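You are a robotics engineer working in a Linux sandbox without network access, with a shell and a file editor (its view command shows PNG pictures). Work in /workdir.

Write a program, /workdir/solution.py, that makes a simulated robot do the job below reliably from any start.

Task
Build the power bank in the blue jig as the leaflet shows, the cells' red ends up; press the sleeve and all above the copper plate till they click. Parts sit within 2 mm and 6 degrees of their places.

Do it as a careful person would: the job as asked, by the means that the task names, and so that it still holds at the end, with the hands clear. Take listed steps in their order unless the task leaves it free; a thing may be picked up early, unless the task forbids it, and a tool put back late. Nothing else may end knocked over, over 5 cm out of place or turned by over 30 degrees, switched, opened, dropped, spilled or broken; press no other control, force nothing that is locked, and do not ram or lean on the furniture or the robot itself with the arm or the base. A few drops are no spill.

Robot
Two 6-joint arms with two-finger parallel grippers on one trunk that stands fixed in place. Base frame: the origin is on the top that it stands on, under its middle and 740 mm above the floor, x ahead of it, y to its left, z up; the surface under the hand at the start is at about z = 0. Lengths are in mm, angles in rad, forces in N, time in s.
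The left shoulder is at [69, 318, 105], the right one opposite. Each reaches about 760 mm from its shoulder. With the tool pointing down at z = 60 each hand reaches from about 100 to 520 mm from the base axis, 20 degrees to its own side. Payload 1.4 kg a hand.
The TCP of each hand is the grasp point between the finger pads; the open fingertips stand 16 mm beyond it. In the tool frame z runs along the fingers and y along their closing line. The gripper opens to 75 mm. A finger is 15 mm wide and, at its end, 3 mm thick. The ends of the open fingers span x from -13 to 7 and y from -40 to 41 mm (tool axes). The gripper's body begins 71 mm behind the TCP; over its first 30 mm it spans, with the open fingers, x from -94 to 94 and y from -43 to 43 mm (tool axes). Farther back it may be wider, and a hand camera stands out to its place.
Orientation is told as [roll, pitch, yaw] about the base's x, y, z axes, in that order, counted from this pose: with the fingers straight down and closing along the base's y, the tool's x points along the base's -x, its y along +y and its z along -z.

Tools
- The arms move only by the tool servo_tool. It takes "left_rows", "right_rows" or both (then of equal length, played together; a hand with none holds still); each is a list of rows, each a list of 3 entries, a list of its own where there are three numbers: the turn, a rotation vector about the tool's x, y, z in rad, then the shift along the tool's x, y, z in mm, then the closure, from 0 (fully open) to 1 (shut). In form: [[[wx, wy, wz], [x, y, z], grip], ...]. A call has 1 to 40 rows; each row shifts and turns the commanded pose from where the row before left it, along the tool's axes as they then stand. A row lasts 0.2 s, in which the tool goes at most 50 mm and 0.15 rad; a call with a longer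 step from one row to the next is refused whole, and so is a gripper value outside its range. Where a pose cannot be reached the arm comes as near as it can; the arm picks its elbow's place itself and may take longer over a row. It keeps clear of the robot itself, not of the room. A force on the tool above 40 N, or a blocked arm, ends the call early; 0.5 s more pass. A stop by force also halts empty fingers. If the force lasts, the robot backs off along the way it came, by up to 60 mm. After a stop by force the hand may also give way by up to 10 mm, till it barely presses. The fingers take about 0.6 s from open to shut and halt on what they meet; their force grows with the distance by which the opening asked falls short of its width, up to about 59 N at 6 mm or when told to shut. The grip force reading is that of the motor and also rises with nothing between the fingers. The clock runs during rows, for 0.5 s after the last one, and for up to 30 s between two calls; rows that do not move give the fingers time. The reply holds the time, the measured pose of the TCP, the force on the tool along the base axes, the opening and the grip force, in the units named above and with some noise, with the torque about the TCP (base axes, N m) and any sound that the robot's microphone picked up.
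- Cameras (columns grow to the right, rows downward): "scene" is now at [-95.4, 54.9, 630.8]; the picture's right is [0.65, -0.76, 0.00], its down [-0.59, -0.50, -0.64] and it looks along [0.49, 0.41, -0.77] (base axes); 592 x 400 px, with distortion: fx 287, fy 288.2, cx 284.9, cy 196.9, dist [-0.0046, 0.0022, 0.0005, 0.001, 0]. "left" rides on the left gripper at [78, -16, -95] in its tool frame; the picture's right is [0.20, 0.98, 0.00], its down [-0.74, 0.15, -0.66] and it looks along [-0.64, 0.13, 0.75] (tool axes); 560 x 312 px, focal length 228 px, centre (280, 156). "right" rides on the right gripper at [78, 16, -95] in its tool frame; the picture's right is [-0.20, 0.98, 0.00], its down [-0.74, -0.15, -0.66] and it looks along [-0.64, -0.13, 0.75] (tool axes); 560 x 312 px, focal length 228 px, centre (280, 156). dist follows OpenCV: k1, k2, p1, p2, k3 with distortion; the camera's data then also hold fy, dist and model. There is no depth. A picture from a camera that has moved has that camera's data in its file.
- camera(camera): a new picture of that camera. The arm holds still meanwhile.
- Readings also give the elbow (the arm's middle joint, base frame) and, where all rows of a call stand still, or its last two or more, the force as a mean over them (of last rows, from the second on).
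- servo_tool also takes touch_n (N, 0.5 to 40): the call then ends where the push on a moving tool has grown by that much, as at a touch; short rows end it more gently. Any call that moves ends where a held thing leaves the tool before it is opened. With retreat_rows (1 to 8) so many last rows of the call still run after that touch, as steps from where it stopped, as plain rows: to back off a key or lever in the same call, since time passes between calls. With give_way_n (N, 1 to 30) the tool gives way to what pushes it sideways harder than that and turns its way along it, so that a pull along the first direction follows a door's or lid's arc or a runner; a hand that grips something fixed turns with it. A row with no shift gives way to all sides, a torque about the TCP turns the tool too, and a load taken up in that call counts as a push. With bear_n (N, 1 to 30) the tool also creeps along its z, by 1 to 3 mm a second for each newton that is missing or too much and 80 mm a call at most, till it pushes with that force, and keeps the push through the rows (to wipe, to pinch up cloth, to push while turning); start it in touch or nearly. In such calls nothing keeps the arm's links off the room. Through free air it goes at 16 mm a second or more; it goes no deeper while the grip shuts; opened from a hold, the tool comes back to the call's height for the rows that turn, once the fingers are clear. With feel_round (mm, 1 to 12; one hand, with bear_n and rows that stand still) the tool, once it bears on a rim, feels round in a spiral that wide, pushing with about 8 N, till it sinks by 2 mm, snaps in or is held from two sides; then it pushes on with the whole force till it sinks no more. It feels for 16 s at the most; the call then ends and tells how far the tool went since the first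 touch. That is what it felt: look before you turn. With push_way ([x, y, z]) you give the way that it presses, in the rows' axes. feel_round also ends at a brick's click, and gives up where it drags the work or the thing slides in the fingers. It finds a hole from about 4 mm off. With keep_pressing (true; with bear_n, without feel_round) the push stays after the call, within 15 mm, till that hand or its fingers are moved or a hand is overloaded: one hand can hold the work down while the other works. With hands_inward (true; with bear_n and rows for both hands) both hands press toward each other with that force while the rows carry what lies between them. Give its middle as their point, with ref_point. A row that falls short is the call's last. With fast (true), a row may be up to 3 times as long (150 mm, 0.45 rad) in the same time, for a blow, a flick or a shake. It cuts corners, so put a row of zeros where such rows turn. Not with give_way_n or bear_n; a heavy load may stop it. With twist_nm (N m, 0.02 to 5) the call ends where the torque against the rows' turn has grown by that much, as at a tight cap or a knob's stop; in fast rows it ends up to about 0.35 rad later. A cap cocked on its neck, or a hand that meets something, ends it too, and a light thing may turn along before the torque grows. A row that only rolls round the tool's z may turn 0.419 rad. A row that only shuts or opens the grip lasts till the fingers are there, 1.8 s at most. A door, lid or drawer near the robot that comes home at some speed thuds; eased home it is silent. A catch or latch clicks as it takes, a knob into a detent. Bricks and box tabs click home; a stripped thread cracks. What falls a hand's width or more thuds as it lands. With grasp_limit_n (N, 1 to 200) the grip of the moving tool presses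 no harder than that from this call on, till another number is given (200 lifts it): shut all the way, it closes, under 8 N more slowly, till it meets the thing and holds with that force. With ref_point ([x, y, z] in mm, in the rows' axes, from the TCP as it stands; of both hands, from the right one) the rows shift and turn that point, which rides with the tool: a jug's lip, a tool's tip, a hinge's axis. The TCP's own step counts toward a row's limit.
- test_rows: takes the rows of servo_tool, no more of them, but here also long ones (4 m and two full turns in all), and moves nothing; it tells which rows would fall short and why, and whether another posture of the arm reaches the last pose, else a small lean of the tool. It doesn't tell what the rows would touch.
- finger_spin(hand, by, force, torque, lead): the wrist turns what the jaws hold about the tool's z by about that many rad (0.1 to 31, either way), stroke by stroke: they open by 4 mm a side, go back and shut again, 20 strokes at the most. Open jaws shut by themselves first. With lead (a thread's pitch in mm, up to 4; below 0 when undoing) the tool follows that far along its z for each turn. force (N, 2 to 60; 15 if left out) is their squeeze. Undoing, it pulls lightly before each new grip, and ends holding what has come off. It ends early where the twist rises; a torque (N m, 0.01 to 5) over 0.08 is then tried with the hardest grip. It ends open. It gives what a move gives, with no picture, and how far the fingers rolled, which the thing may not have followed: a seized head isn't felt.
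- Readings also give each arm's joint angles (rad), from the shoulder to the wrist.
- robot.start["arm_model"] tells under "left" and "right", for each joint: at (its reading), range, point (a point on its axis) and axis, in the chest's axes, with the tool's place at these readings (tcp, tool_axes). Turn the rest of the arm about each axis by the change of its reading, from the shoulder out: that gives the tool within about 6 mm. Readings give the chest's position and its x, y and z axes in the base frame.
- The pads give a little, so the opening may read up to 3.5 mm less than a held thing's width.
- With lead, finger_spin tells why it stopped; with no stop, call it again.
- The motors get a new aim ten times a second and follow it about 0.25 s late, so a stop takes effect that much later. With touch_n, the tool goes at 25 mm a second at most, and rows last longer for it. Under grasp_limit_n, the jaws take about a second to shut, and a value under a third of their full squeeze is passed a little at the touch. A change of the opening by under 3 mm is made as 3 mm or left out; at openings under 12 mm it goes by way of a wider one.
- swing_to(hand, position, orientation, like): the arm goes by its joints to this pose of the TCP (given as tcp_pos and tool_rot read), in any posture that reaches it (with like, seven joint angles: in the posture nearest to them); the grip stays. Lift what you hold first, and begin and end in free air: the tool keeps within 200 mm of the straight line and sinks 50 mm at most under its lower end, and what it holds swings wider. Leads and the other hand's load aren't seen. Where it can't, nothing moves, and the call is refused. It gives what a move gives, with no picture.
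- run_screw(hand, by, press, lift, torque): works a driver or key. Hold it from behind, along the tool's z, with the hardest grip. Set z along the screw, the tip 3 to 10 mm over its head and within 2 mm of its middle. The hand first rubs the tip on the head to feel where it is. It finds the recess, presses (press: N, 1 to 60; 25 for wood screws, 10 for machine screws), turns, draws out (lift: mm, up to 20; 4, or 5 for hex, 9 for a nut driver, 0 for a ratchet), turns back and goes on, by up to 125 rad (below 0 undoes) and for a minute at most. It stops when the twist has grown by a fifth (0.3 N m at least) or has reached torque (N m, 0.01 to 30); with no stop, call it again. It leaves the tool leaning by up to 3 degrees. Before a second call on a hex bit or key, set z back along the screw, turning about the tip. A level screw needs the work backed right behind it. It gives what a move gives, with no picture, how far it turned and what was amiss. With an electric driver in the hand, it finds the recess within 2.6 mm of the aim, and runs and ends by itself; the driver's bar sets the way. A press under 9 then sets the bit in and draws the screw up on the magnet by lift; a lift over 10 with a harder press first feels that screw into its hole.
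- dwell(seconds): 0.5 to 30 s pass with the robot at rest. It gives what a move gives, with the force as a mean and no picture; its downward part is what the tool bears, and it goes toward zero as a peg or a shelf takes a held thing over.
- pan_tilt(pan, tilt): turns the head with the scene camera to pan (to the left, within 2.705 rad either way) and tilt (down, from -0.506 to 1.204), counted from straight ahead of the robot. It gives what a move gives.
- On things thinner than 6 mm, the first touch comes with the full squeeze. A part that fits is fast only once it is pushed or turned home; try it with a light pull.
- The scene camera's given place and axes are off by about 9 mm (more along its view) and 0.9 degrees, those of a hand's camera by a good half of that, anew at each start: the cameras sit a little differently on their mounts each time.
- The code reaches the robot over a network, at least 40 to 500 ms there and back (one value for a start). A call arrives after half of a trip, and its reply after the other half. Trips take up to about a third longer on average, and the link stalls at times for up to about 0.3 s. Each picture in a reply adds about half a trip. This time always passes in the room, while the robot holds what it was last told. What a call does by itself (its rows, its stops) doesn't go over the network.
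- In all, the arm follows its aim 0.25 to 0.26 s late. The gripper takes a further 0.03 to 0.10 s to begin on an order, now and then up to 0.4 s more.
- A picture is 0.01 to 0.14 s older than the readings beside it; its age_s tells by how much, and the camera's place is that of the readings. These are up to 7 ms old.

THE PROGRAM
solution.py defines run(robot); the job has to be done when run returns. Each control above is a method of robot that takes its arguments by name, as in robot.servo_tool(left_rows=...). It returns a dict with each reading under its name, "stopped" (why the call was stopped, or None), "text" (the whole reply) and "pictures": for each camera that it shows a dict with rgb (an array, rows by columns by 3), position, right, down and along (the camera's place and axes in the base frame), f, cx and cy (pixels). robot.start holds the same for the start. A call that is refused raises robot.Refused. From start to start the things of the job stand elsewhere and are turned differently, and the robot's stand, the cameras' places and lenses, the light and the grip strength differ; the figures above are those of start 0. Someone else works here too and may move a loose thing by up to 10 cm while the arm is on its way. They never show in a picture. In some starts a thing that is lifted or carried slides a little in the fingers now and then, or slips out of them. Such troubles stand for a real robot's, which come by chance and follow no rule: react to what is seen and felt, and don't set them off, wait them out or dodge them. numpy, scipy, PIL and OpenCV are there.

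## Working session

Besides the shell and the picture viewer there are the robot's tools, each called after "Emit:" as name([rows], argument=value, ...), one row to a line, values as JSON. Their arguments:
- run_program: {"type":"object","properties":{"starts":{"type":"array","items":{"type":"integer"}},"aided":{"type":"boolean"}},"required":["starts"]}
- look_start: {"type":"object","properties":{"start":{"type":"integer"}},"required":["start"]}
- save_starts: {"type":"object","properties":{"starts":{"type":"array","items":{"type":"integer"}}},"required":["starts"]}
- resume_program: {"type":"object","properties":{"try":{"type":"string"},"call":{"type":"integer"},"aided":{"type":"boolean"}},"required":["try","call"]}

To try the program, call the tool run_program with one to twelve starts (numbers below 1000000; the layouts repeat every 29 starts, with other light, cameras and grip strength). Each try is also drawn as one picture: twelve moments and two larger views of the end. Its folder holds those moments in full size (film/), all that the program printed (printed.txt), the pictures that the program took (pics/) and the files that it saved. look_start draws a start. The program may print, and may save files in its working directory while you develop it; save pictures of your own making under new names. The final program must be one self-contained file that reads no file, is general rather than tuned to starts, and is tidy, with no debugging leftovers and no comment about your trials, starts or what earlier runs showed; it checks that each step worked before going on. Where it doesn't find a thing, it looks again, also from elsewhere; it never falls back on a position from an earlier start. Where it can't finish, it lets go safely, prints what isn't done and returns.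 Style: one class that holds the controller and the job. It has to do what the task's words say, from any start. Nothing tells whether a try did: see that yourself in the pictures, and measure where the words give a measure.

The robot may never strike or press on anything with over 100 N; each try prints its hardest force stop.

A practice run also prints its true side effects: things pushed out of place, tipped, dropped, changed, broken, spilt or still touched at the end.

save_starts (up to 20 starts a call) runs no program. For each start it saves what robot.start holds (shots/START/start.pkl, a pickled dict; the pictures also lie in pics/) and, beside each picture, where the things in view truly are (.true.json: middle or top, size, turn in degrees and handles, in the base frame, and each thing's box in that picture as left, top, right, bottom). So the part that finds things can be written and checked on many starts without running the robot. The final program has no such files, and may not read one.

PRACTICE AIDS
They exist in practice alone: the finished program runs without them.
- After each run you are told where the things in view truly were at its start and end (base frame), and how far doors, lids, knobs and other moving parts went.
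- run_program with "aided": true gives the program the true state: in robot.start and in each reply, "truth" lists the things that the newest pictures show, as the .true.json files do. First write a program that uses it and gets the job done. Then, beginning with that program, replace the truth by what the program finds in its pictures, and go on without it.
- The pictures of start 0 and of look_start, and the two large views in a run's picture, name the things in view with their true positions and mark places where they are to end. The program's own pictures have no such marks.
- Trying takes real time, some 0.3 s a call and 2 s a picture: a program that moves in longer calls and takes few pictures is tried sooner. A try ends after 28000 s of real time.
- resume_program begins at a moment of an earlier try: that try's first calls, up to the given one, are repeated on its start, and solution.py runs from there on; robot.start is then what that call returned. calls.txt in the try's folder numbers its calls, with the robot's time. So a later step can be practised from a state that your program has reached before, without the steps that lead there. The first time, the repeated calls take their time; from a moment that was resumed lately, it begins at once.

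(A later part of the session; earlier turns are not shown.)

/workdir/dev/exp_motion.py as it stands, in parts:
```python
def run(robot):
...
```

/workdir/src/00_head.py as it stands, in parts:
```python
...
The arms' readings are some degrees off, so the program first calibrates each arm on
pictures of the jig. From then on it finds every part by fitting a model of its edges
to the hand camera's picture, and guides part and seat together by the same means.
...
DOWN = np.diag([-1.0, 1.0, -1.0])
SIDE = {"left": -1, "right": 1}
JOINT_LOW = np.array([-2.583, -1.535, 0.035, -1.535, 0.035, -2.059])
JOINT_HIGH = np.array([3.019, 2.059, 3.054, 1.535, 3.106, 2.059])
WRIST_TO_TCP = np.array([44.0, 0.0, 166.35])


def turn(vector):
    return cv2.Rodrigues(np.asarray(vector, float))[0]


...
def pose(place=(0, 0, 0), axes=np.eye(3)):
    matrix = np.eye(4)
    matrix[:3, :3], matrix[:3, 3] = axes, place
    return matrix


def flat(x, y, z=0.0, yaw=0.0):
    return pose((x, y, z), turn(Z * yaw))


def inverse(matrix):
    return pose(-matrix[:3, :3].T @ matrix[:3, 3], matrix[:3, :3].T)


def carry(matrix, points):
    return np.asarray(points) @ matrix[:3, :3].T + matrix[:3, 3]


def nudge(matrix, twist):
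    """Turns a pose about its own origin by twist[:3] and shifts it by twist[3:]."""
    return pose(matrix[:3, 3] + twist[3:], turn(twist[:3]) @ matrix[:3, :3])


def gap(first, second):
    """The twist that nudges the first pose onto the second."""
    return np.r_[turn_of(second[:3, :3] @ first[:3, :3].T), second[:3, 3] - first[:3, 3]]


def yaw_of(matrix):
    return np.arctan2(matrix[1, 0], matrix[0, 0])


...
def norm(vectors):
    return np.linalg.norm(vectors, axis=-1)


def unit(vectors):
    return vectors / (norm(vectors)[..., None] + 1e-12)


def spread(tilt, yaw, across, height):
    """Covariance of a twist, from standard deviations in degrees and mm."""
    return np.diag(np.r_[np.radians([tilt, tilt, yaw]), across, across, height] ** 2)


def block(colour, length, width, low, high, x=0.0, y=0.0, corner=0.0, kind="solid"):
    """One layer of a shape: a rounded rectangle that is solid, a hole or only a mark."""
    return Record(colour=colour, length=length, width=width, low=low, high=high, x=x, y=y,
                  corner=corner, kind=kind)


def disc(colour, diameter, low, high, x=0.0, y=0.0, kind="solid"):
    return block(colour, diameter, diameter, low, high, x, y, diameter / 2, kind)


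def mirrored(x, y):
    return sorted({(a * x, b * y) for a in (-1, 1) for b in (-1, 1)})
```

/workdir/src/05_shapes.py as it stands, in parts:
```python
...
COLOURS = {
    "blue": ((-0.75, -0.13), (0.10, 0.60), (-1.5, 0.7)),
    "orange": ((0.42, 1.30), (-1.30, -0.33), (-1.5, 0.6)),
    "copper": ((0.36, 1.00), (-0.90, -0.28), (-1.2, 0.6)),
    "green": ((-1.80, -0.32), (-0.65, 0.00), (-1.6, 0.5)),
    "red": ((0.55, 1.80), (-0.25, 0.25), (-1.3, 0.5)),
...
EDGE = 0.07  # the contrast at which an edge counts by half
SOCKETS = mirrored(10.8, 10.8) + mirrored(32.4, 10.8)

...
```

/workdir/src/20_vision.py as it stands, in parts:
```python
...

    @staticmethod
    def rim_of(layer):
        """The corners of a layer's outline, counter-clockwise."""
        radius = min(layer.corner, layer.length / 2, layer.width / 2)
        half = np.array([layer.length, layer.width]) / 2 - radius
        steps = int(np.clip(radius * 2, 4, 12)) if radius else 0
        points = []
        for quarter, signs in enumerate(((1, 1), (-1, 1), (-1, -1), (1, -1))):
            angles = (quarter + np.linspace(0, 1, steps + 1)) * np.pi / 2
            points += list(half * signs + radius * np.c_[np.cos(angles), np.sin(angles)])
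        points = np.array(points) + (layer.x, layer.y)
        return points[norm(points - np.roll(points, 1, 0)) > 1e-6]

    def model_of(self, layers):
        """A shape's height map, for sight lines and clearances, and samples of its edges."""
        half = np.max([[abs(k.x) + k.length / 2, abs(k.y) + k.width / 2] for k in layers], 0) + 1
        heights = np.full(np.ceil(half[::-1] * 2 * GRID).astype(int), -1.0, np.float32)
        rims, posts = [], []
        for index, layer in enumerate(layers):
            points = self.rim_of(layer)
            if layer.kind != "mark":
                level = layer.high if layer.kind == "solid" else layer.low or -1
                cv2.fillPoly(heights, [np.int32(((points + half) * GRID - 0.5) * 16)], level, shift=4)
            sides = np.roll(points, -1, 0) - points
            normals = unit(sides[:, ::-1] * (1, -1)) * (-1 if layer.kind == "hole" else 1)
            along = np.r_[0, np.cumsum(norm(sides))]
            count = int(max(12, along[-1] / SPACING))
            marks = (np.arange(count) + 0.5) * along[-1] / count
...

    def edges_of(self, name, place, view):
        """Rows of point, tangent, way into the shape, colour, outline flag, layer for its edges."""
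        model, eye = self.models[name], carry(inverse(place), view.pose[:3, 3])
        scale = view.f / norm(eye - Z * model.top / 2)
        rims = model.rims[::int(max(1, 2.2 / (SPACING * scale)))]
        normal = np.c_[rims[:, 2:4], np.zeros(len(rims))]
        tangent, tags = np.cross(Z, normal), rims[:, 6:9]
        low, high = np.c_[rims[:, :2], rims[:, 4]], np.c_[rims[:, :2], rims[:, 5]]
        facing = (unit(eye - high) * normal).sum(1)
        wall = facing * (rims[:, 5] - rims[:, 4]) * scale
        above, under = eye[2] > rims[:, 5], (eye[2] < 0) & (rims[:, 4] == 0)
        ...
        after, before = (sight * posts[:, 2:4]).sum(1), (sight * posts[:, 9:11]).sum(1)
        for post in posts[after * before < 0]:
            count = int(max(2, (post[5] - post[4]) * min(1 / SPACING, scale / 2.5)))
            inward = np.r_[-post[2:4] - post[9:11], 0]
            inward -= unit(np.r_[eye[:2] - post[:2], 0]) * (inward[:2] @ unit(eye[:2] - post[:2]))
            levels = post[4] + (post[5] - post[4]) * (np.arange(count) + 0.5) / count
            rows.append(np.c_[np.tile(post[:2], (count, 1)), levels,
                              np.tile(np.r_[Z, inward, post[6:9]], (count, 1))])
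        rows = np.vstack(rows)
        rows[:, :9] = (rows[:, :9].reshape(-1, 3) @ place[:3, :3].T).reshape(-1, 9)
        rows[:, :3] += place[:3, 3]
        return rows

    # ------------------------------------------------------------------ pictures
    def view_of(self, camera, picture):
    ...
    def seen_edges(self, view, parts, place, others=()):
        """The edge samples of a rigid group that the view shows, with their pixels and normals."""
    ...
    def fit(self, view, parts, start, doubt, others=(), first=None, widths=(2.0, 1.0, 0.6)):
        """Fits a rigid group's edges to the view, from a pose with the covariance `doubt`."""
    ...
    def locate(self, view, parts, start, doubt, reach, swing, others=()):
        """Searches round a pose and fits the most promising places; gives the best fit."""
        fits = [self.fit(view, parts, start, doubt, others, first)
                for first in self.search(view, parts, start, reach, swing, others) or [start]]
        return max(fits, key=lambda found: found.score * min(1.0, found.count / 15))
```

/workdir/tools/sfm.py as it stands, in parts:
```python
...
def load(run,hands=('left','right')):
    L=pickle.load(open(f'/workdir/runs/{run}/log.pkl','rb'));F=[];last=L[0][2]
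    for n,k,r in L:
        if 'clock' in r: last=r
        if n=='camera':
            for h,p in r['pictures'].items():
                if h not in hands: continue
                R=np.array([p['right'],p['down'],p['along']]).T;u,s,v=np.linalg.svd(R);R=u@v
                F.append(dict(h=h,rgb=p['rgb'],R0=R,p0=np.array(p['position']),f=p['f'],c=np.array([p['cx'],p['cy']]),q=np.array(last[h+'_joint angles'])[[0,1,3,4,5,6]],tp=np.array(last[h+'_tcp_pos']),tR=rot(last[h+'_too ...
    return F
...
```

View /workdir/view/b.png

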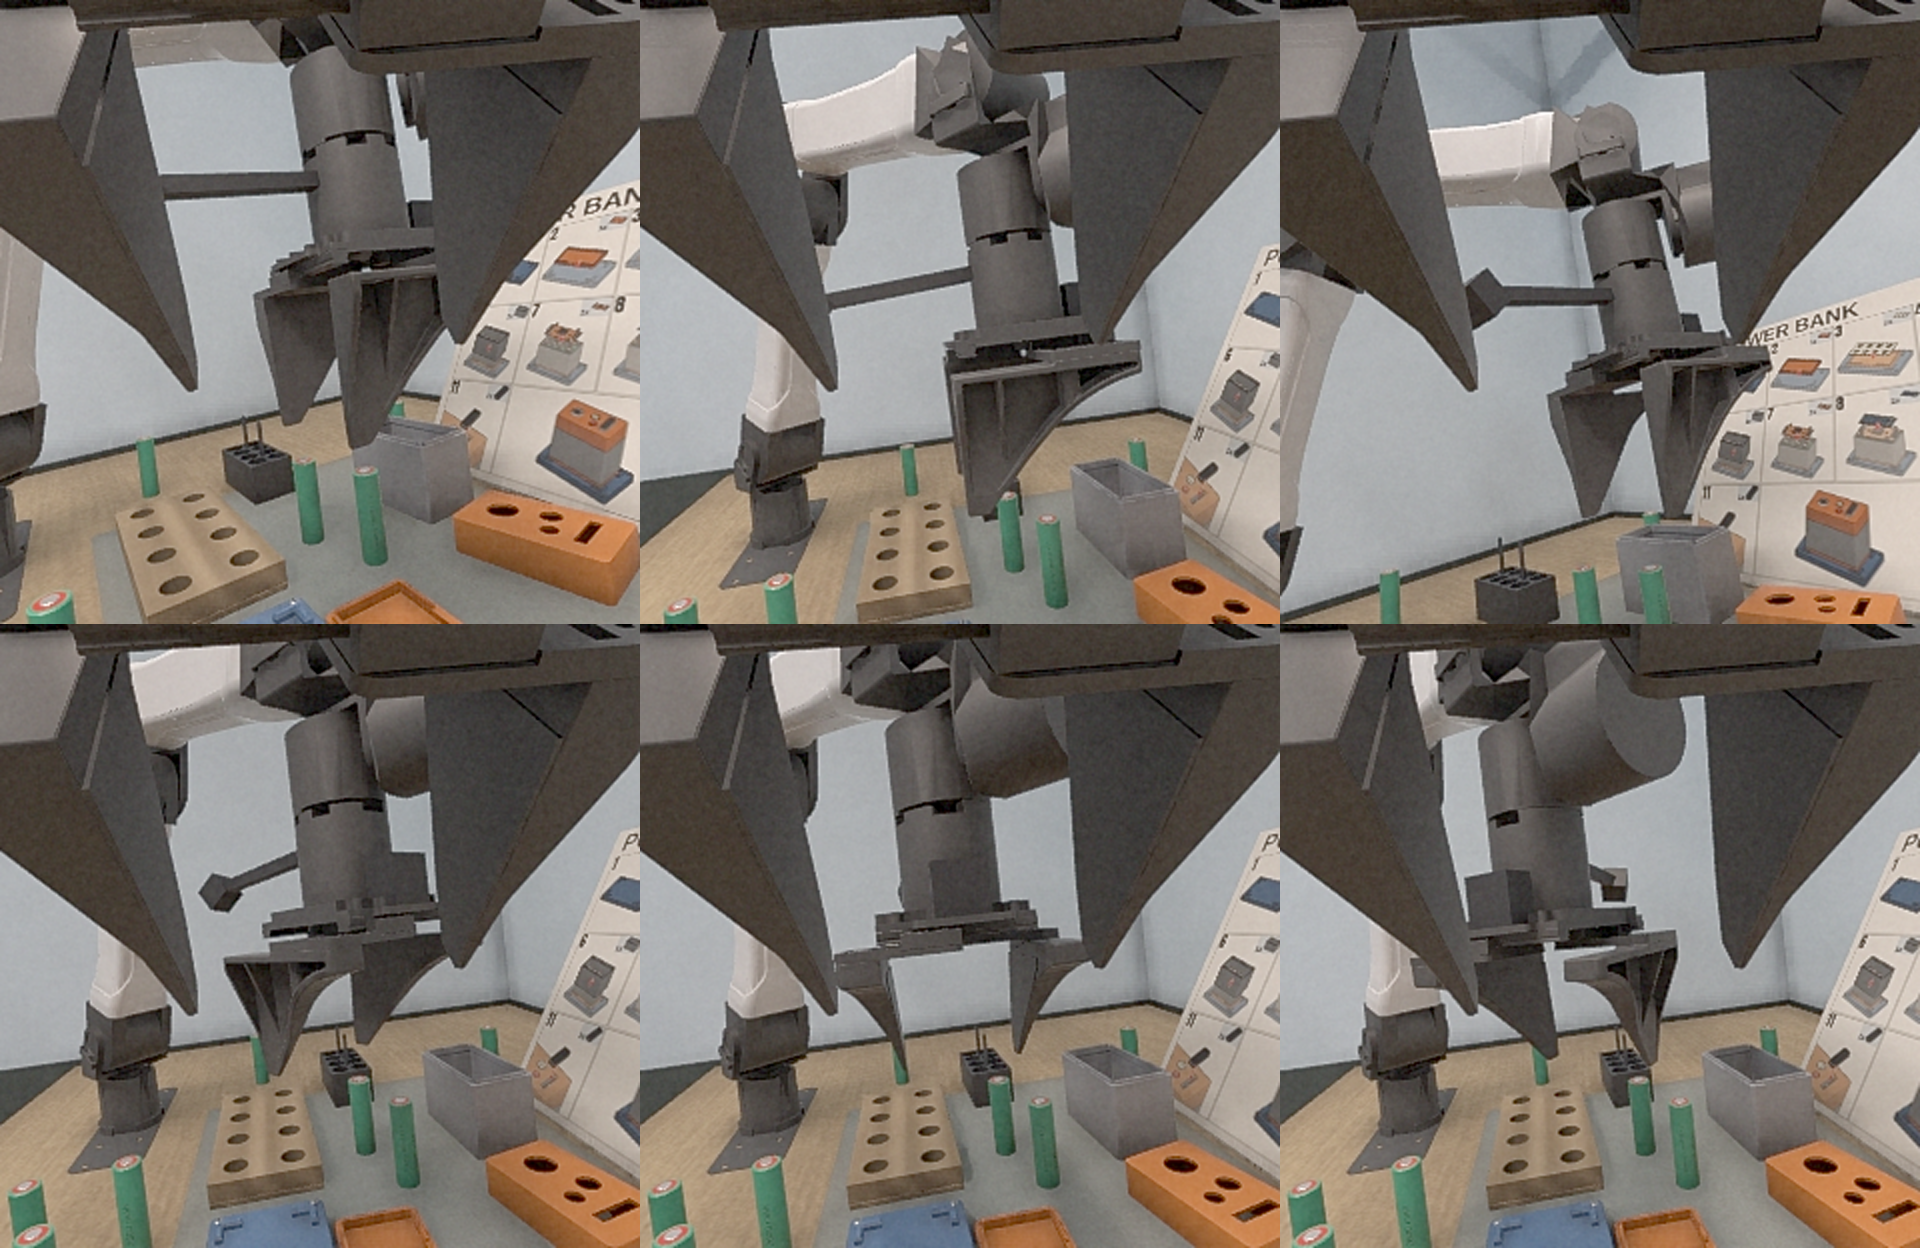

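```bash
cd /workdir
python3 - <<'EOF'
s=open('/workdir/src/00_head.py').read()
s=s.replace('''WRIST_TO_TCP = np.array([44.0, 0.0, 166.35])
''','''LINKS = np.array([[20, 0, 0], [0, 0, 264], [-60, 0, 245], [0, 0, 74], [0, 0, 0], [44, 0, 166.35]])
# An arm's errors: six joint offsets, four joints' sag under the hand, the camera's turn and shift.
ERROR_MEAN = np.r_[np.zeros(6), np.radians([0.05, 0.05, 0.5, 0.3]), np.zeros(6)]
ERROR_SPREAD = np.r_[np.radians([1.5] * 6 + [0.1, 0.1, 0.3, 0.3] + [0.5] * 3), 5, 5, 5]
JOINT_PLAY = np.radians([0.12, 0.05, 0.05, 0.08, 0.08, 0.1])
''')
open('/workdir/src/00_head.py','w').write(s)
s=open('/workdir/src/05_shapes.py').read()
s=s[:s.index('SOCKETS =')]+'''
# A finger's sections from the tip up: z, front x, back x, inner and outer y from the pad's plane.
FINGER = np.array([[16, 7, -3.5, 0.1, 2.1], [-12.1, 7.3, -23.1, 1.1, 6.1], [-50.1, 7.7, -50.2, 2.6, 22.1],
                   [-62, 8, -80, 3, 23], [-72, 8, -94, 3, 23]])

# Each shape stands on z = 0 with its length along x.
SHAPES = {
    "jig": [block("blue", 134.0, 82.0, 0, 10.0, corner=5.0)]
    + [block("blue", 16.0, 4.0, 10.0, 13.0, x, y) for x, y in mirrored(45.0, 30.5)]
    + [block("blue", 4.0, 16.1, 10.0, 13.0, x, y) for x, y in mirrored(52.5, 23.0)]
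    + [disc("steel", 6.0, 10.5, 10.5, x, y, "mark") for x, y in mirrored(61.0, 35.0)],
    "bottom cap": [block("orange", 100, 56, 0, 7.0, corner=4.0),
                   block("orange", 90.0, 46.0, 2.5, 7.0, kind="hole")]
    + [block("orange", 2.0, 46.1, 7.0, 10.4, x, y) for x, y in mirrored(46.2, 0)]
    + [block("orange", 28.0, 2.0, 7.0, 10.4, x, y) for x, y in mirrored(31.0, 24.0)],
    "spring plate": [block("white", 89.0, 45.0, 0, 1.6, corner=2)]
    + [disc("steel", 10.0, 2.0, 2.0, x, y, "mark") for x, y in mirrored(10.8, 10.7) + mirrored(32.4, 10.7)],
    "cell frame": [block("black", 89.0, 45.0, 0, 33.0, corner=1.0)]
    + [disc("black", 19.0, 0, 33.0, x, y, "hole") for x, y in mirrored(10.8, 10.7) + mirrored(32.4, 10.7)]
    + [disc("black", 4.0, 33.0, 71, x, y) for x, y in mirrored(21.6, 0)],
    "cell": [disc("green", 18.3, 0, 65), disc("red", 13.0, 65, 65, kind="mark")],
    "sleeve": [block("grey", 100, 56, 0, 62.0, corner=4.0), block("grey", 93.0, 49.0, 62.0, 65.0),
               block("grey", 90.5, 46.5, 0, 65.0, kind="hole")],
    "copper plate": [block("copper", 89.0, 45.0, 0, 1.6, corner=1), block("black", 21.0, 19.0, 1.6, 6.0)]
    + [disc("copper", 5.0, 0, 1.6, x, y, "hole") for x, y in mirrored(21.6, 0)]
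    + [disc("steel", 6.1, 1.7, 1.7, x, y, "mark") for x, y in mirrored(32.4, 10.8)]
    + [block("black", 5.1, 18.0, 1.6, 6.0, x, y) for x, y in mirrored(38.0, 0)]
    + [block("black", 2.0, 18.0, 1.6, 10.0, x, y) for x, y in mirrored(41.3, 0)]
    + [block("black", 8.0, 2.0, 1.6, 10.0, x, y) for x, y in mirrored(33.0, 21.3)],
    "board": [block("blue", 80, 40, 0, 1.6, corner=2)]
    + [block("steel", 24.0, 24.0, 1.6, 4.0, -23.0, 0), block("steel", 21.0, 21.0, 1.6, 4.0, -23.0, 0, kind="hole")]
    + [block("steel", 17.0, 17.0, 1.6, 4.0, 7.0, 9.0), block("steel", 14.0, 14.0, 1.6, 4.0, 7.0, 9.0, kind="hole")]
    + [block("steel", 14.1, 14.1, 1.6, 4.0, 11.0, -10.0), block("steel", 11.1, 11.1, 1.6, 4.0, 11.0, -10.0, kind="hole")]
    + [block("steel", 6.0, 13.5, 1.6, 10.1, 31.0, y) for y in (-8.1, 8.1)],
    "top cap": [block("orange", 100, 56, 0, 26.0, corner=4.0),
                disc("orange", 21.0, 24.0, 26.0, -23.0, 0, "hole"),
                disc("orange", 14.0, 24.0, 26.0, 7.0, 9.0, "hole"),
                disc("orange", 11.5, 24.0, 26.0, 11.0, -10.0, "hole"),
                block("orange", 7.1, 33.0, 24.0, 26.0, 31.0, 0, kind="hole")],
    "port cover": [block("black", 12.0, 38.0, 5.0, 8, corner=3.0)],
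    "indicator": [disc("black", 20.0, 0, 12), disc("cyan", 15.0, 12, 12, kind="mark")],
    "torch": [disc("steel", 13.0, 0, 12), disc("yellow", 7.0, 12, 12, kind="mark")],
    "button": [disc("red", 10.0, 0, 14)],
}


'''
open('/workdir/src/05_shapes.py','w').write(s)
s=open('/workdir/src/20_vision.py').read()
s=s.replace('''    def edges_of(self, name, place, view):
        """Rows of point, tangent, way into the shape, colour, outline flag, layer for its edges."""
        model, eye''','''    @staticmethod
    def finger_corners(opening):
        """The corners of both fingers' sections: front inner, front outer, back outer, back inner."""
        corners = FINGER[:, [[1, 3, 0], [1, 4, 0], [2, 4, 0], [2, 3, 0]]] + Y * opening / 2
        return np.array([corners, corners * (1, -1, 1)])

    def finger_edges(self, opening):
        """Edge rows of the open fingers' outline, in the tool frame."""
        rows = []
        for corners in self.finger_corners(opening):
            line = corners[[2, 1, 0, 0, 0, 1, 2], [1, 1, 1, 0, 3, 3, 3]]
            for first, second, count in zip(line, line[1:], (10, 14, 3, 6, 14, 8)):
                points = first + (np.arange(count)[:, None] + 0.5) / count * (second - first)
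                tags = np.r_[unit(second - first), corners[1].mean(0) - (first + second) / 2,
                             list(COLOURS).index("finger"), 1, 0]
                rows.append(np.c_[points, np.tile(tags, (count, 1))])
        return np.vstack(rows)

    def edges_of(self, name, place, view):
        """Rows of point, tangent, way into the shape, colour, outline flag, layer for its edges."""
        rows = self.finger_edges(view.opening) if name == "fingers" else self.own_edges(name, place, view)
        rows[:, :9] = (rows[:, :9].reshape(-1, 3) @ place[:3, :3].T).reshape(-1, 9)
        rows[:, :3] += place[:3, 3]
        return rows

    def own_edges(self, name, place, view):
        model, eye''')
s=s.replace('''        rows = np.vstack(rows)
        rows[:, :9] = (rows[:, :9].reshape(-1, 3) @ place[:3, :3].T).reshape(-1, 9)
        rows[:, :3] += place[:3, 3]
        return rows
''','''        return np.vstack(rows)
''')
s=s.replace('''    @staticmethod
    def project(view, points):''','''    def mask_fingers(self, view):
        view.free[:] = 1
        rail = np.array(list(itertools.product((-60, 12), (-66, 66), (-60, -70))))
        pieces = [corners[k:k + 2].reshape(-1, 3) for corners in self.finger_corners(view.opening)
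                  for k in range(len(FINGER) - 2)]
        for piece in pieces + [rail]:
            cv2.fillConvexPoly(view.free, cv2.convexHull(np.int32(
                np.rint(self.project(view, carry(view.tool, piece))))), 0)
        view.free = cv2.erode(view.free, np.ones((7, 7)))

    @staticmethod
    def project(view, points):''')
open('/workdir/src/20_vision.py','w').write(s)
EOF
cat > src/10_arms.py <<'EOF'
    # ------------------------------------------------------------------ arms

    @staticmethod
    def chain(arm, joints):
        """Where an arm's joints are, their axes, and the pose of its tool."""
        side = SIDE[arm.name]
        place, axes, points, ways = np.array([60.0, -300 * side, 105]), np.eye(3), [], []
        for angle, axis, link in zip(joints - (0, 0, 0, 0, np.pi / 2, 0),
                                     (side * Z, Y, Y, Y, side * X, side * Z), LINKS):
            points.append(place)
            ways.append(axes @ axis)
            axes = axes @ turn(axis * angle)
            place = place + axes @ link
        return np.array(points), np.array(ways), pose(place, axes)

    @staticmethod
    def joints_for(arm, tool):
        """The joint angles that put an ideal arm's tool at a pose; None if it is too far."""
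        side = SIDE[arm.name]
        wrist = tool[:3, 3] - tool[:3, :3] @ LINKS[5] - (60, -300 * side, 105)
        heading = np.arctan2(wrist[1], wrist[0])
        axes = turn(-Z * heading) @ tool[:3, :3]
        pitch = np.arctan2(axes[0, 2], axes[2, 2]) % (2 * np.pi)
        out, up = norm(wrist[:2]) - 20 - 74 * np.sin(pitch), wrist[2] - 74 * np.cos(pitch)
        upper, fore = norm(LINKS[1:3])
        cosine = (out ** 2 + up ** 2 - upper ** 2 - fore ** 2) / (2 * upper * fore)
        if abs(cosine) > 1:
            return None
        bend = np.arccos(cosine)
        shoulder = np.arctan2(out, up) - np.arctan2(fore * np.sin(bend), upper + fore * cosine)
        elbow = bend + np.arctan2(60, 245)
        return np.array([side * heading, shoulder, elbow, pitch - shoulder - elbow,
                         np.pi / 2 - side * np.arcsin(axes[1, 2]), side * np.arctan2(axes[1, 0], axes[1, 1])])

    def loads(self, arm, joints):
        """The levers, in dm, with which the hand's weight pulls on the second to fifth joint."""
        points, ways, tool = self.chain(arm, joints)
        return (np.cross(carry(tool, (-19, 0, -100)) - points, -Z) * ways).sum(1)[1:5] / 100

    def errors_at(self, arm, joints):
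        return arm.errors[:6] + np.r_[0, arm.errors[6:10] * self.loads(arm, joints), 0]

    def tool_at(self, arm, joints):
        """The true pose of the tool at these readings."""
        return self.chain(arm, joints + self.errors_at(arm, joints))[2]

    def reach(self, arm, tool, margin=0.05):
        """The readings at which the tool truly has this pose; None beyond the joints' range."""
        true = self.joints_for(arm, tool)
        if true is None or (true < JOINT_LOW).any() or (true > JOINT_HIGH).any():
            return None
        joints = true - self.errors_at(arm, true - arm.errors[:6])
        return joints if min((joints - JOINT_LOW).min(), (JOINT_HIGH - joints).min()) > margin else None

    @staticmethod
    def mount_of(arm):
        return nudge(arm.mount, arm.errors[10:])

    def place_view(self, view):
        """Gives a hand camera's view its pose by what is now known of the arm's errors."""
        arm = self.arms[view.camera]
        view.tool = self.tool_at(arm, view.joints)
        view.pose = view.tool @ self.mount_of(arm)

    def levers(self, arm, joints, origin):
        """The twist about an origin that each of the arm's errors gives to what its camera sees."""
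        points, ways, tool = self.chain(arm, joints + self.errors_at(arm, joints))
        by_joint = np.c_[ways, np.cross(ways, origin - points)]
        axes, eye = tool[:3, :3].T, carry(tool, self.mount_of(arm)[:3, 3])
        return np.vstack([by_joint, by_joint[1:5] * self.loads(arm, joints)[:, None],
                          np.c_[axes, np.cross(axes, origin - eye)], np.c_[np.zeros((3, 3)), axes]]).T

    def play_in(self, arm, joints, origin):
        """The covariance of what no calibration explains, as a twist about an origin."""
        levers = self.levers(arm, joints, origin)[:, :6] * JOINT_PLAY
        return levers @ levers.T + spread(0.1, 0.1, 0.3, 0.3)

    def doubt_in(self, view, origin):
        """How far off all that a view shows may be, as a twist about an origin."""
        if view.camera == "scene":
            return spread(1, 1, 10, 1)
        arm = self.arms[view.camera]
        levers = self.levers(arm, view.joints, origin)
        return levers @ arm.doubt @ levers.T + self.play_in(arm, view.joints, origin)

    def note(self, view, thing, found):
        """Keeps a fit of a thing that rests at a known height (or of the fingers) for calibration."""
        arm, place = self.arms[view.camera], found.pose
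        doubt = np.linalg.inv(found.weight + np.linalg.inv(spread(30, 100, 100, 100)))
        doubt += self.play_in(arm, view.joints, place[:3, 3]) if thing else spread(0.3, 0.3, 0.3, 0.5)
        self.sightings.append(Record(arm=arm, joints=view.joints, thing=thing, weight=np.linalg.inv(doubt),
                                     local=inverse(view.pose) @ place))

    def calibrate(self, rounds=2):
        """Finds the arms' errors and the things' places that best explain all sightings."""
        things = list({id(seen.thing): seen.thing for seen in self.sightings if seen.thing}.values())
        slot = {id(thing): 32 + 3 * index for index, thing in enumerate(things)}
        slot.update({id(arm): 16 * index for index, arm in enumerate(self.arms.values())})
        prior = np.r_[ERROR_SPREAD, ERROR_SPREAD, [1, 100, 100] * len(things)] ** -2.0
        for _ in range(rounds):
            normal = np.diag(prior)
            pull = prior * np.r_[np.ravel([ERROR_MEAN - arm.errors for arm in self.arms.values()]),
                                 np.zeros(3 * len(things))]
            for seen in self.sightings:
                tool = self.tool_at(seen.arm, seen.joints)
                place = tool @ self.mount_of(seen.arm) @ seen.local
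                slopes = self.levers(seen.arm, seen.joints, place[:3, 3])
                columns = slot[id(seen.arm)] + np.arange(16)
                if seen.thing:
                    slopes = np.c_[slopes, -np.eye(6)[:, 2:5]]
                    columns = np.r_[columns, slot[id(seen.thing)] + np.arange(3)]
                else:
                    slopes[:, :10] = 0
                miss = gap(place, seen.thing.pose if seen.thing else tool)
                seen.misfit = miss @ seen.weight @ miss
                weighed = slopes.T @ seen.weight / (1 + seen.misfit / 20)
                normal[np.ix_(columns, columns)] += weighed @ slopes
                pull[columns] += weighed @ miss
            doubt = np.linalg.inv(normal)
            step = doubt @ pull
            for arm in self.arms.values():
                own = slice(slot[id(arm)], slot[id(arm)] + 16)
                arm.errors, arm.doubt = arm.errors + step[own], doubt[own, own]
            for thing in things:
                thing.pose = nudge(thing.pose, np.r_[0, 0, step[slot[id(thing)]:][:3], 0])

EOF
cat > dev/vis.py <<'EOF'
import sys,pickle,numpy as np,cv2,glob,os,time
def source(shapes=None):
    S=lambda n:open('/workdir/src/'+n).read()
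    return S('00_head.py')+(shapes or S('05_shapes.py'))+'''class V:
    def __init__(self):
        self.casts={};self.models={n:self.model_of(l) for n,l in SHAPES.items()};self.sightings=[]
        self.arms={h:Record(name=h,errors=ERROR_MEAN.copy(),doubt=np.diag(ERROR_SPREAD**2),mount=None) for h in SIDE}
'''+S('10_arms.py')+S('20_vision.py')
exec(source())
np.set_printoptions(precision=2,suppress=True,linewidth=170)
I4=np.eye(4)
def toolpose(r,h): return pose(r[h+'_tcp_pos'],Rotation.from_euler('xyz',r[h+'_tool_rot']).as_matrix()@DOWN)
def loadviews(v,run,scene=False):
    L=pickle.load(open(f'/workdir/runs/{run}/log.pkl','rb'));last=L[0][2];out=[]
    names=[os.path.basename(n)[:-4] for n in sorted(glob.glob(f'/workdir/runs/{run}/pics/*.png')) if '000_' not in n]
    for n,k,r in L:
        if 'clock' in r: last=r
        if n=='camera':
            for h,p in r['pictures'].items():
                w=v.view_of(h,p);w.name=run[:3]+'/'+names.pop(0)
                if h=='scene':
                    if scene: out.append(w)
                    continue
                arm=v.arms[h]
                if arm.mount is None: arm.mount=inverse(toolpose(last,h))@w.told
                w.joints=v.joints_for(arm,w.told@inverse(arm.mount));w.opening=last[h+'_opening'];v.place_view(w);out.append(w)
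    return out
def overlay(v,view,fits,sc=3,pad=25,box=None,gam=.75,title='',dots=True):
    px=np.vstack([f.seen.pixels for f in fits if f.count] or [np.array([[0,0],[559,311]])])
    lo=np.maximum(px.min(0)-pad,0).astype(int);hi=np.minimum(px.max(0)+pad,view.free.shape[::-1]).astype(int)
    if box: sc=min(box[0]/(hi[0]-lo[0]),box[1]/(hi[1]-lo[1]))
    im=(255*np.clip(view.image[lo[1]:hi[1],lo[0]:hi[0]]/235,0,1)**gam).astype(np.uint8)[...,::-1]
    im=cv2.resize(im,None,fx=sc,fy=sc,interpolation=cv2.INTER_CUBIC)
    for f in fits:
        if not f.count or not dots: continue
        for p,w in zip(f.seen.pixels,f.pull):
            cv2.circle(im,tuple(np.rint(((p-lo+.5)*sc-.5)*16).astype(int)),14,(0,255,0) if w>.25 else (255,0,255),-1,cv2.LINE_AA,4)
    if view.camera!='scene': im=im[::-1,::-1].copy()
    cv2.putText(im,title,(3,12),0,.42,(0,255,255))
    return im
def tile(ims,cols,out):
    w=max(i.shape[1] for i in ims);h=max(i.shape[0] for i in ims)
    M=np.zeros((h*((len(ims)+cols-1)//cols),w*cols,3),np.uint8)
    for k,i in enumerate(ims): M[k//cols*h:k//cols*h+i.shape[0],k%cols*w:k%cols*w+i.shape[1]]=i
    cv2.imwrite(out,M)
EOF
cat > /tmp/t.py <<'EOF'
exec(open('/workdir/dev/vis.py').read())
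v=V();W=loadviews(v,'006_start11');r=np.radians
N={w.name:w for w in W};ims=[]
for n in ('006/053_left','006/139_right'):
    w=N[n];f=v.fit(w,[('fingers',I4)],w.tool,spread(.5,.5,6,6),widths=(8,5,3,2,1,.6))
    print(n,f.score,gap(w.tool,f.pose));ims.append(overlay(v,w,[f],box=(900,600)))
tile(ims,2,'/workdir/view/a.png')
EOF
python3 /tmp/t.py
```

```text
006/053_left 0.40047258027731286 [ 0.01  0.    0.    3.55  1.27 -7.  ]
006/139_right 0.4176873965729845 [-0.01  0.    0.    1.62  0.66 -3.7 ]
```

View /workdir/view/a.png

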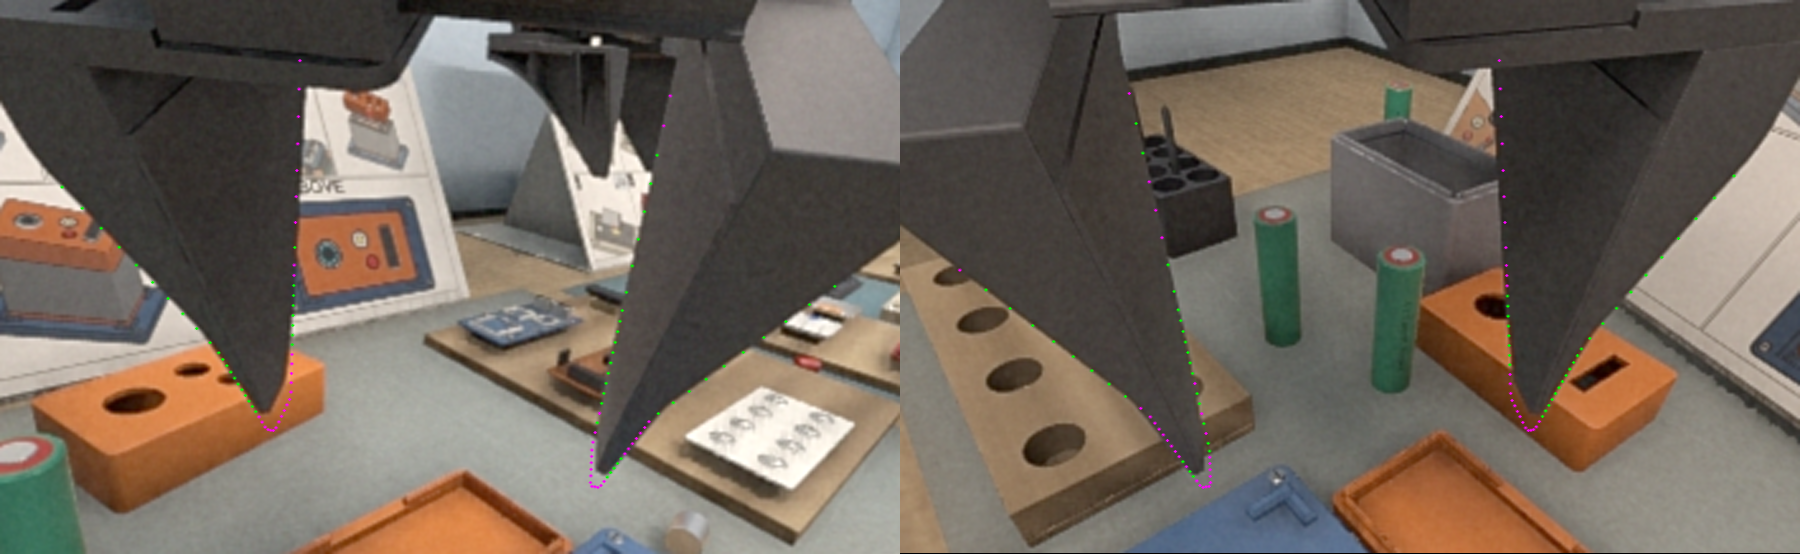

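```bash
cd /workdir && cat > tools/eba0.py <<'EOF'
exec(open('/workdir/dev/vis.py').read())
v=V();r=np.radians
W=loadviews(v,'006_start11')+loadviews(v,'007_start11')
F,Xp,x=pickle.load(open('/workdir/dev/ba11.pkl','rb'))
T=[('jig',215,10,0,-90),('bottom cap',281,6,0,-91),('top cap',400,25,0,-70),('cell frame',308,293,0,-89),('sleeve',405,154,0,-86),('spring plate',231,-173,16,-92),('copper plate',308,-176,16,-92),('board',386,-180,16,-92),('indicator',141,-121,0,0)]+[('cell',a,b,0,0) for a,b in ((472,250),(318,94),(95,8),(124,70),(209,365),(115,-40),(298,150),(66,61))]
things=[Record(name=n,pose=flat(a,b,z,r(t))) for n,a,b,z,t in T]
for k,h in enumerate(SIDE):
    y=x[18*k:][:18];v.arms[h].errors[:6]=y[:6];v.arms[h].errors[10:]=np.r_[y[6:12]]
v.arms['right'].errors[0]=0
for w in W: w.free=(255-cv2.imread(f'/workdir/dev/mask_{w.camera}.png',0))//255
for rnd,(reach,sw) in enumerate(((30,.3),(10,.1),(5,.05))):
    v.sightings=[];S=[]
    for w in W:
        v.place_view(w)
        for t in things:
            c=carry(t.pose,Z*5);d=norm(c-w.pose[:3,3]);px=v.project(w,c)
            if d>(260 if rnd==0 else 330) or not(0<px[0]<560 and 0<px[1]<312) or (c-w.pose[:3,3])@w.pose[:3,2]<40 or (rnd==0 and t.name in('cell','indicator')): continue
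            oth=[(o.name,o.pose) for o in things if o is not t]
            if v.seen_edges(w,[(t.name,I4)],t.pose,oth).share<.6: continue
            f=v.locate(w,[(t.name,I4)],t.pose,spread(2 if rnd==0 else .5,10,reach,5 if rnd==0 else 2),reach,0 if t.name in('cell','indicator') else sw,oth)
            if f.score>.35:
                v.note(w,t,f);S.append((w.name,t.name,f.score))
    v.calibrate(5)
    print(len(S),np.percentile([s.misfit for s in v.sightings],[25,50,75,90]))
    for a in v.arms.values(): print(np.degrees(a.errors[:13]),a.errors[13:],'\n   sd',np.degrees(np.diag(a.doubt)[:13]**.5),np.diag(a.doubt)[13:]**.5)
for t in things: print(t.name,t.pose[:3,3],np.degrees(yaw_of(t.pose)).round(1),[(s[0],round(s[2],2),round(q.misfit)) for s,q in zip(S,v.sightings) if q.thing is t and q.misfit>25],sum(q.thing is t for q in v.sightings))
pickle.dump((['006_start11','007_start11'],{h:a.errors for h,a in v.arms.items()},things,[(s[0],[q.thing is t for t in things].index(True)) for s,q in zip(S,v.sightings) if q.misfit<60]),open('/workdir/dev/eba11.pkl','wb'))
EOF
time python3 tools/eba0.py
```

```text
131 [ 12.61  24.11  62.6  134.58]
[-0.09 -0.42  1.89 -1.73 -1.33 -1.51 -0.1  -0.24  0.43  0.3   0.37  0.96  0.24] [-6.24 -2.73 -3.28] 
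   sd [0.12 0.31 0.35 0.22 0.13 0.48 0.06 0.08 0.17 0.26 0.12 0.11 0.47] [0.46 1.01 0.95]
[ 0.81 -0.1  -0.57 -0.89  2.31 -0.31  0.07  0.13  0.46  0.22  0.18  0.02 -0.09] [0.59 2.49 2.94] 
   sd [0.13 0.3  0.33 0.27 0.14 0.48 0.06 0.08 0.17 0.28 0.14 0.13 0.46] [0.47 1.05 1.06]
359 [ 4.59  8.44 15.21 46.48]
[-0.24 -0.38  0.31 -1.09 -1.25 -1.68  0.11 -0.1   0.4  -0.19  0.41  0.95  0.26] [-4.91 -2.94 -4.09] 
   sd [0.06 0.16 0.23 0.13 0.05 0.47 0.03 0.06 0.1  0.21 0.05 0.05 0.47] [0.29 0.96 0.55]
[ 0.38 -0.08  0.65 -1.33  2.14 -0.52  0.03 -0.14  0.42  0.23  0.11  0.05 -0.11] [ 1.1   2.4  -0.74] 
   sd [0.07 0.2  0.22 0.18 0.09 0.47 0.04 0.06 0.14 0.25 0.08 0.08 0.46] [0.34 1.02 0.71]
351 [ 4.27  7.98 14.31 40.36]
[-0.15 -0.18  0.16 -1.14 -1.16 -1.65  0.13 -0.11  0.35 -0.24  0.44  0.94  0.26] [-4.81 -2.97 -5.36] 
   sd [0.06 0.16 0.23 0.12 0.05 0.47 0.03 0.06 0.1  0.2  0.04 0.05 0.47] [0.28 0.96 0.55]
[ 0.18 -0.17  1.15 -1.62  2.09 -0.59  0.02 -0.21  0.41  0.24  0.1   0.06 -0.11] [ 1.12  2.44 -2.04] 
   sd [0.07 0.19 0.22 0.18 0.09 0.47 0.04 0.06 0.14 0.25 0.08 0.08 0.46] [0.34 1.02 0.72]
jig [214.79   6.72   0.  ] -90.0 [('006/062_left', np.float64(0.5), 48), ('006/103_right', np.float64(0.61), 34), ('006/113_right', np.float64(0.56), 82), ('006/117_right', np.float64(0.49), 57), ('006/124_right', np.float64(0.59), 90), ('006/126_right', np.float64(0.64), 73), ('006/133_right', np.float64(0.76), 40), ('006/136_right', np.float64(0.62), 46), ('006/141_right', np.float64(0.61), 44), ('006/144_right', np.float64(0.55), 53), ('007/076_left', np.float64(0.57), 58), ('007/078_left', np.float64(0.43), 27)] 15
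bottom cap [285.26   3.39   0.  ] -91.5 [('006/050_left', np.float64(0.63), 33), ('006/133_right', np.float64(0.43), 30), ('006/139_right', np.float64(0.56), 45), ('006/150_right', np.float64(0.54), 28)] 48
top cap [409.04  19.07   0.  ] -78.5 [] 38
cell frame [313.75 292.63   0.  ] -88.7 [('006/003_left', np.float64(0.61), 110), ('006/006_left', np.float64(0.64), 114), ('006/008_left', np.float64(0.56), 93), ('006/011_left', np.float64(0.68), 78), ('006/014_left', np.float64(0.7), 81), ('006/016_left', np.float64(0.71), 99), ('006/018_left', np.float64(0.7), 121), ('006/021_left', np.float64(0.71), 121), ('006/031_left', np.float64(0.67), 51), ('007/087_left', np.float64(0.66), 50), ('007/090_left', np.float64(0.74), 85)] 11
sleeve [410.23 153.21   0.  ] -86.5 [('006/146_right', np.float64(0.5), 220), ('006/155_right', np.float64(0.59), 425)] 43
spring plate [ 233.53 -176.86   16.  ] -92.6 [] 33
copper plate [ 312.2  -180.24   16.  ] -92.6 [('006/087_right', np.float64(0.4), 39), ('006/098_right', np.float64(0.39), 40)] 22
board [ 389.83 -185.35   16.  ] -93.3 [('006/067_right', np.float64(0.49), 54), ('006/077_right', np.float64(0.49), 41), ('006/079_right', np.float64(0.41), 34), ('006/094_right', np.float64(0.42), 35), ('006/096_right', np.float64(0.43), 82), ('006/098_right', np.float64(0.44), 78), ('006/101_right', np.float64(0.42), 117), ('006/106_right', np.float64(0.44), 69), ('006/113_right', np.float64(0.47), 79), ('006/122_right', np.float64(0.45), 53), ('006/148_right', np.float64(0.47), 144)] 24
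indicator [ 144.32 -124.18    0.  ] 0.8 [] 14
cell [478.95 247.89   0.  ] 0.4 [] 14
cell [323.21  92.29   0.  ] 6.1 [('006/124_right', np.float64(0.6), 76), ('006/129_right', np.float64(0.6), 83), ('006/144_right', np.float64(0.51), 38)] 45
cell [97.45  6.66  0.  ] -3.1 [] 6
cell [127.46  69.86   0.  ] -13.4 [('006/136_right', np.float64(0.47), 40)] 5
cell [214.38 365.71   0.  ] 12.2 [('006/006_left', np.float64(0.56), 30)] 3
cell [117.65 -42.56   0.  ] -3.8 [('006/106_right', np.float64(0.58), 25)] 10
cell [303.73 149.54   0.  ] 2.4 [('006/122_right', np.float64(0.63), 44), ('006/150_right', np.float64(0.62), 28)] 17
cell [68.05 61.93  0.  ] -6.6 [] 3
real	1m24.156s
user	1m22.171s
sys	0m2.153s
```

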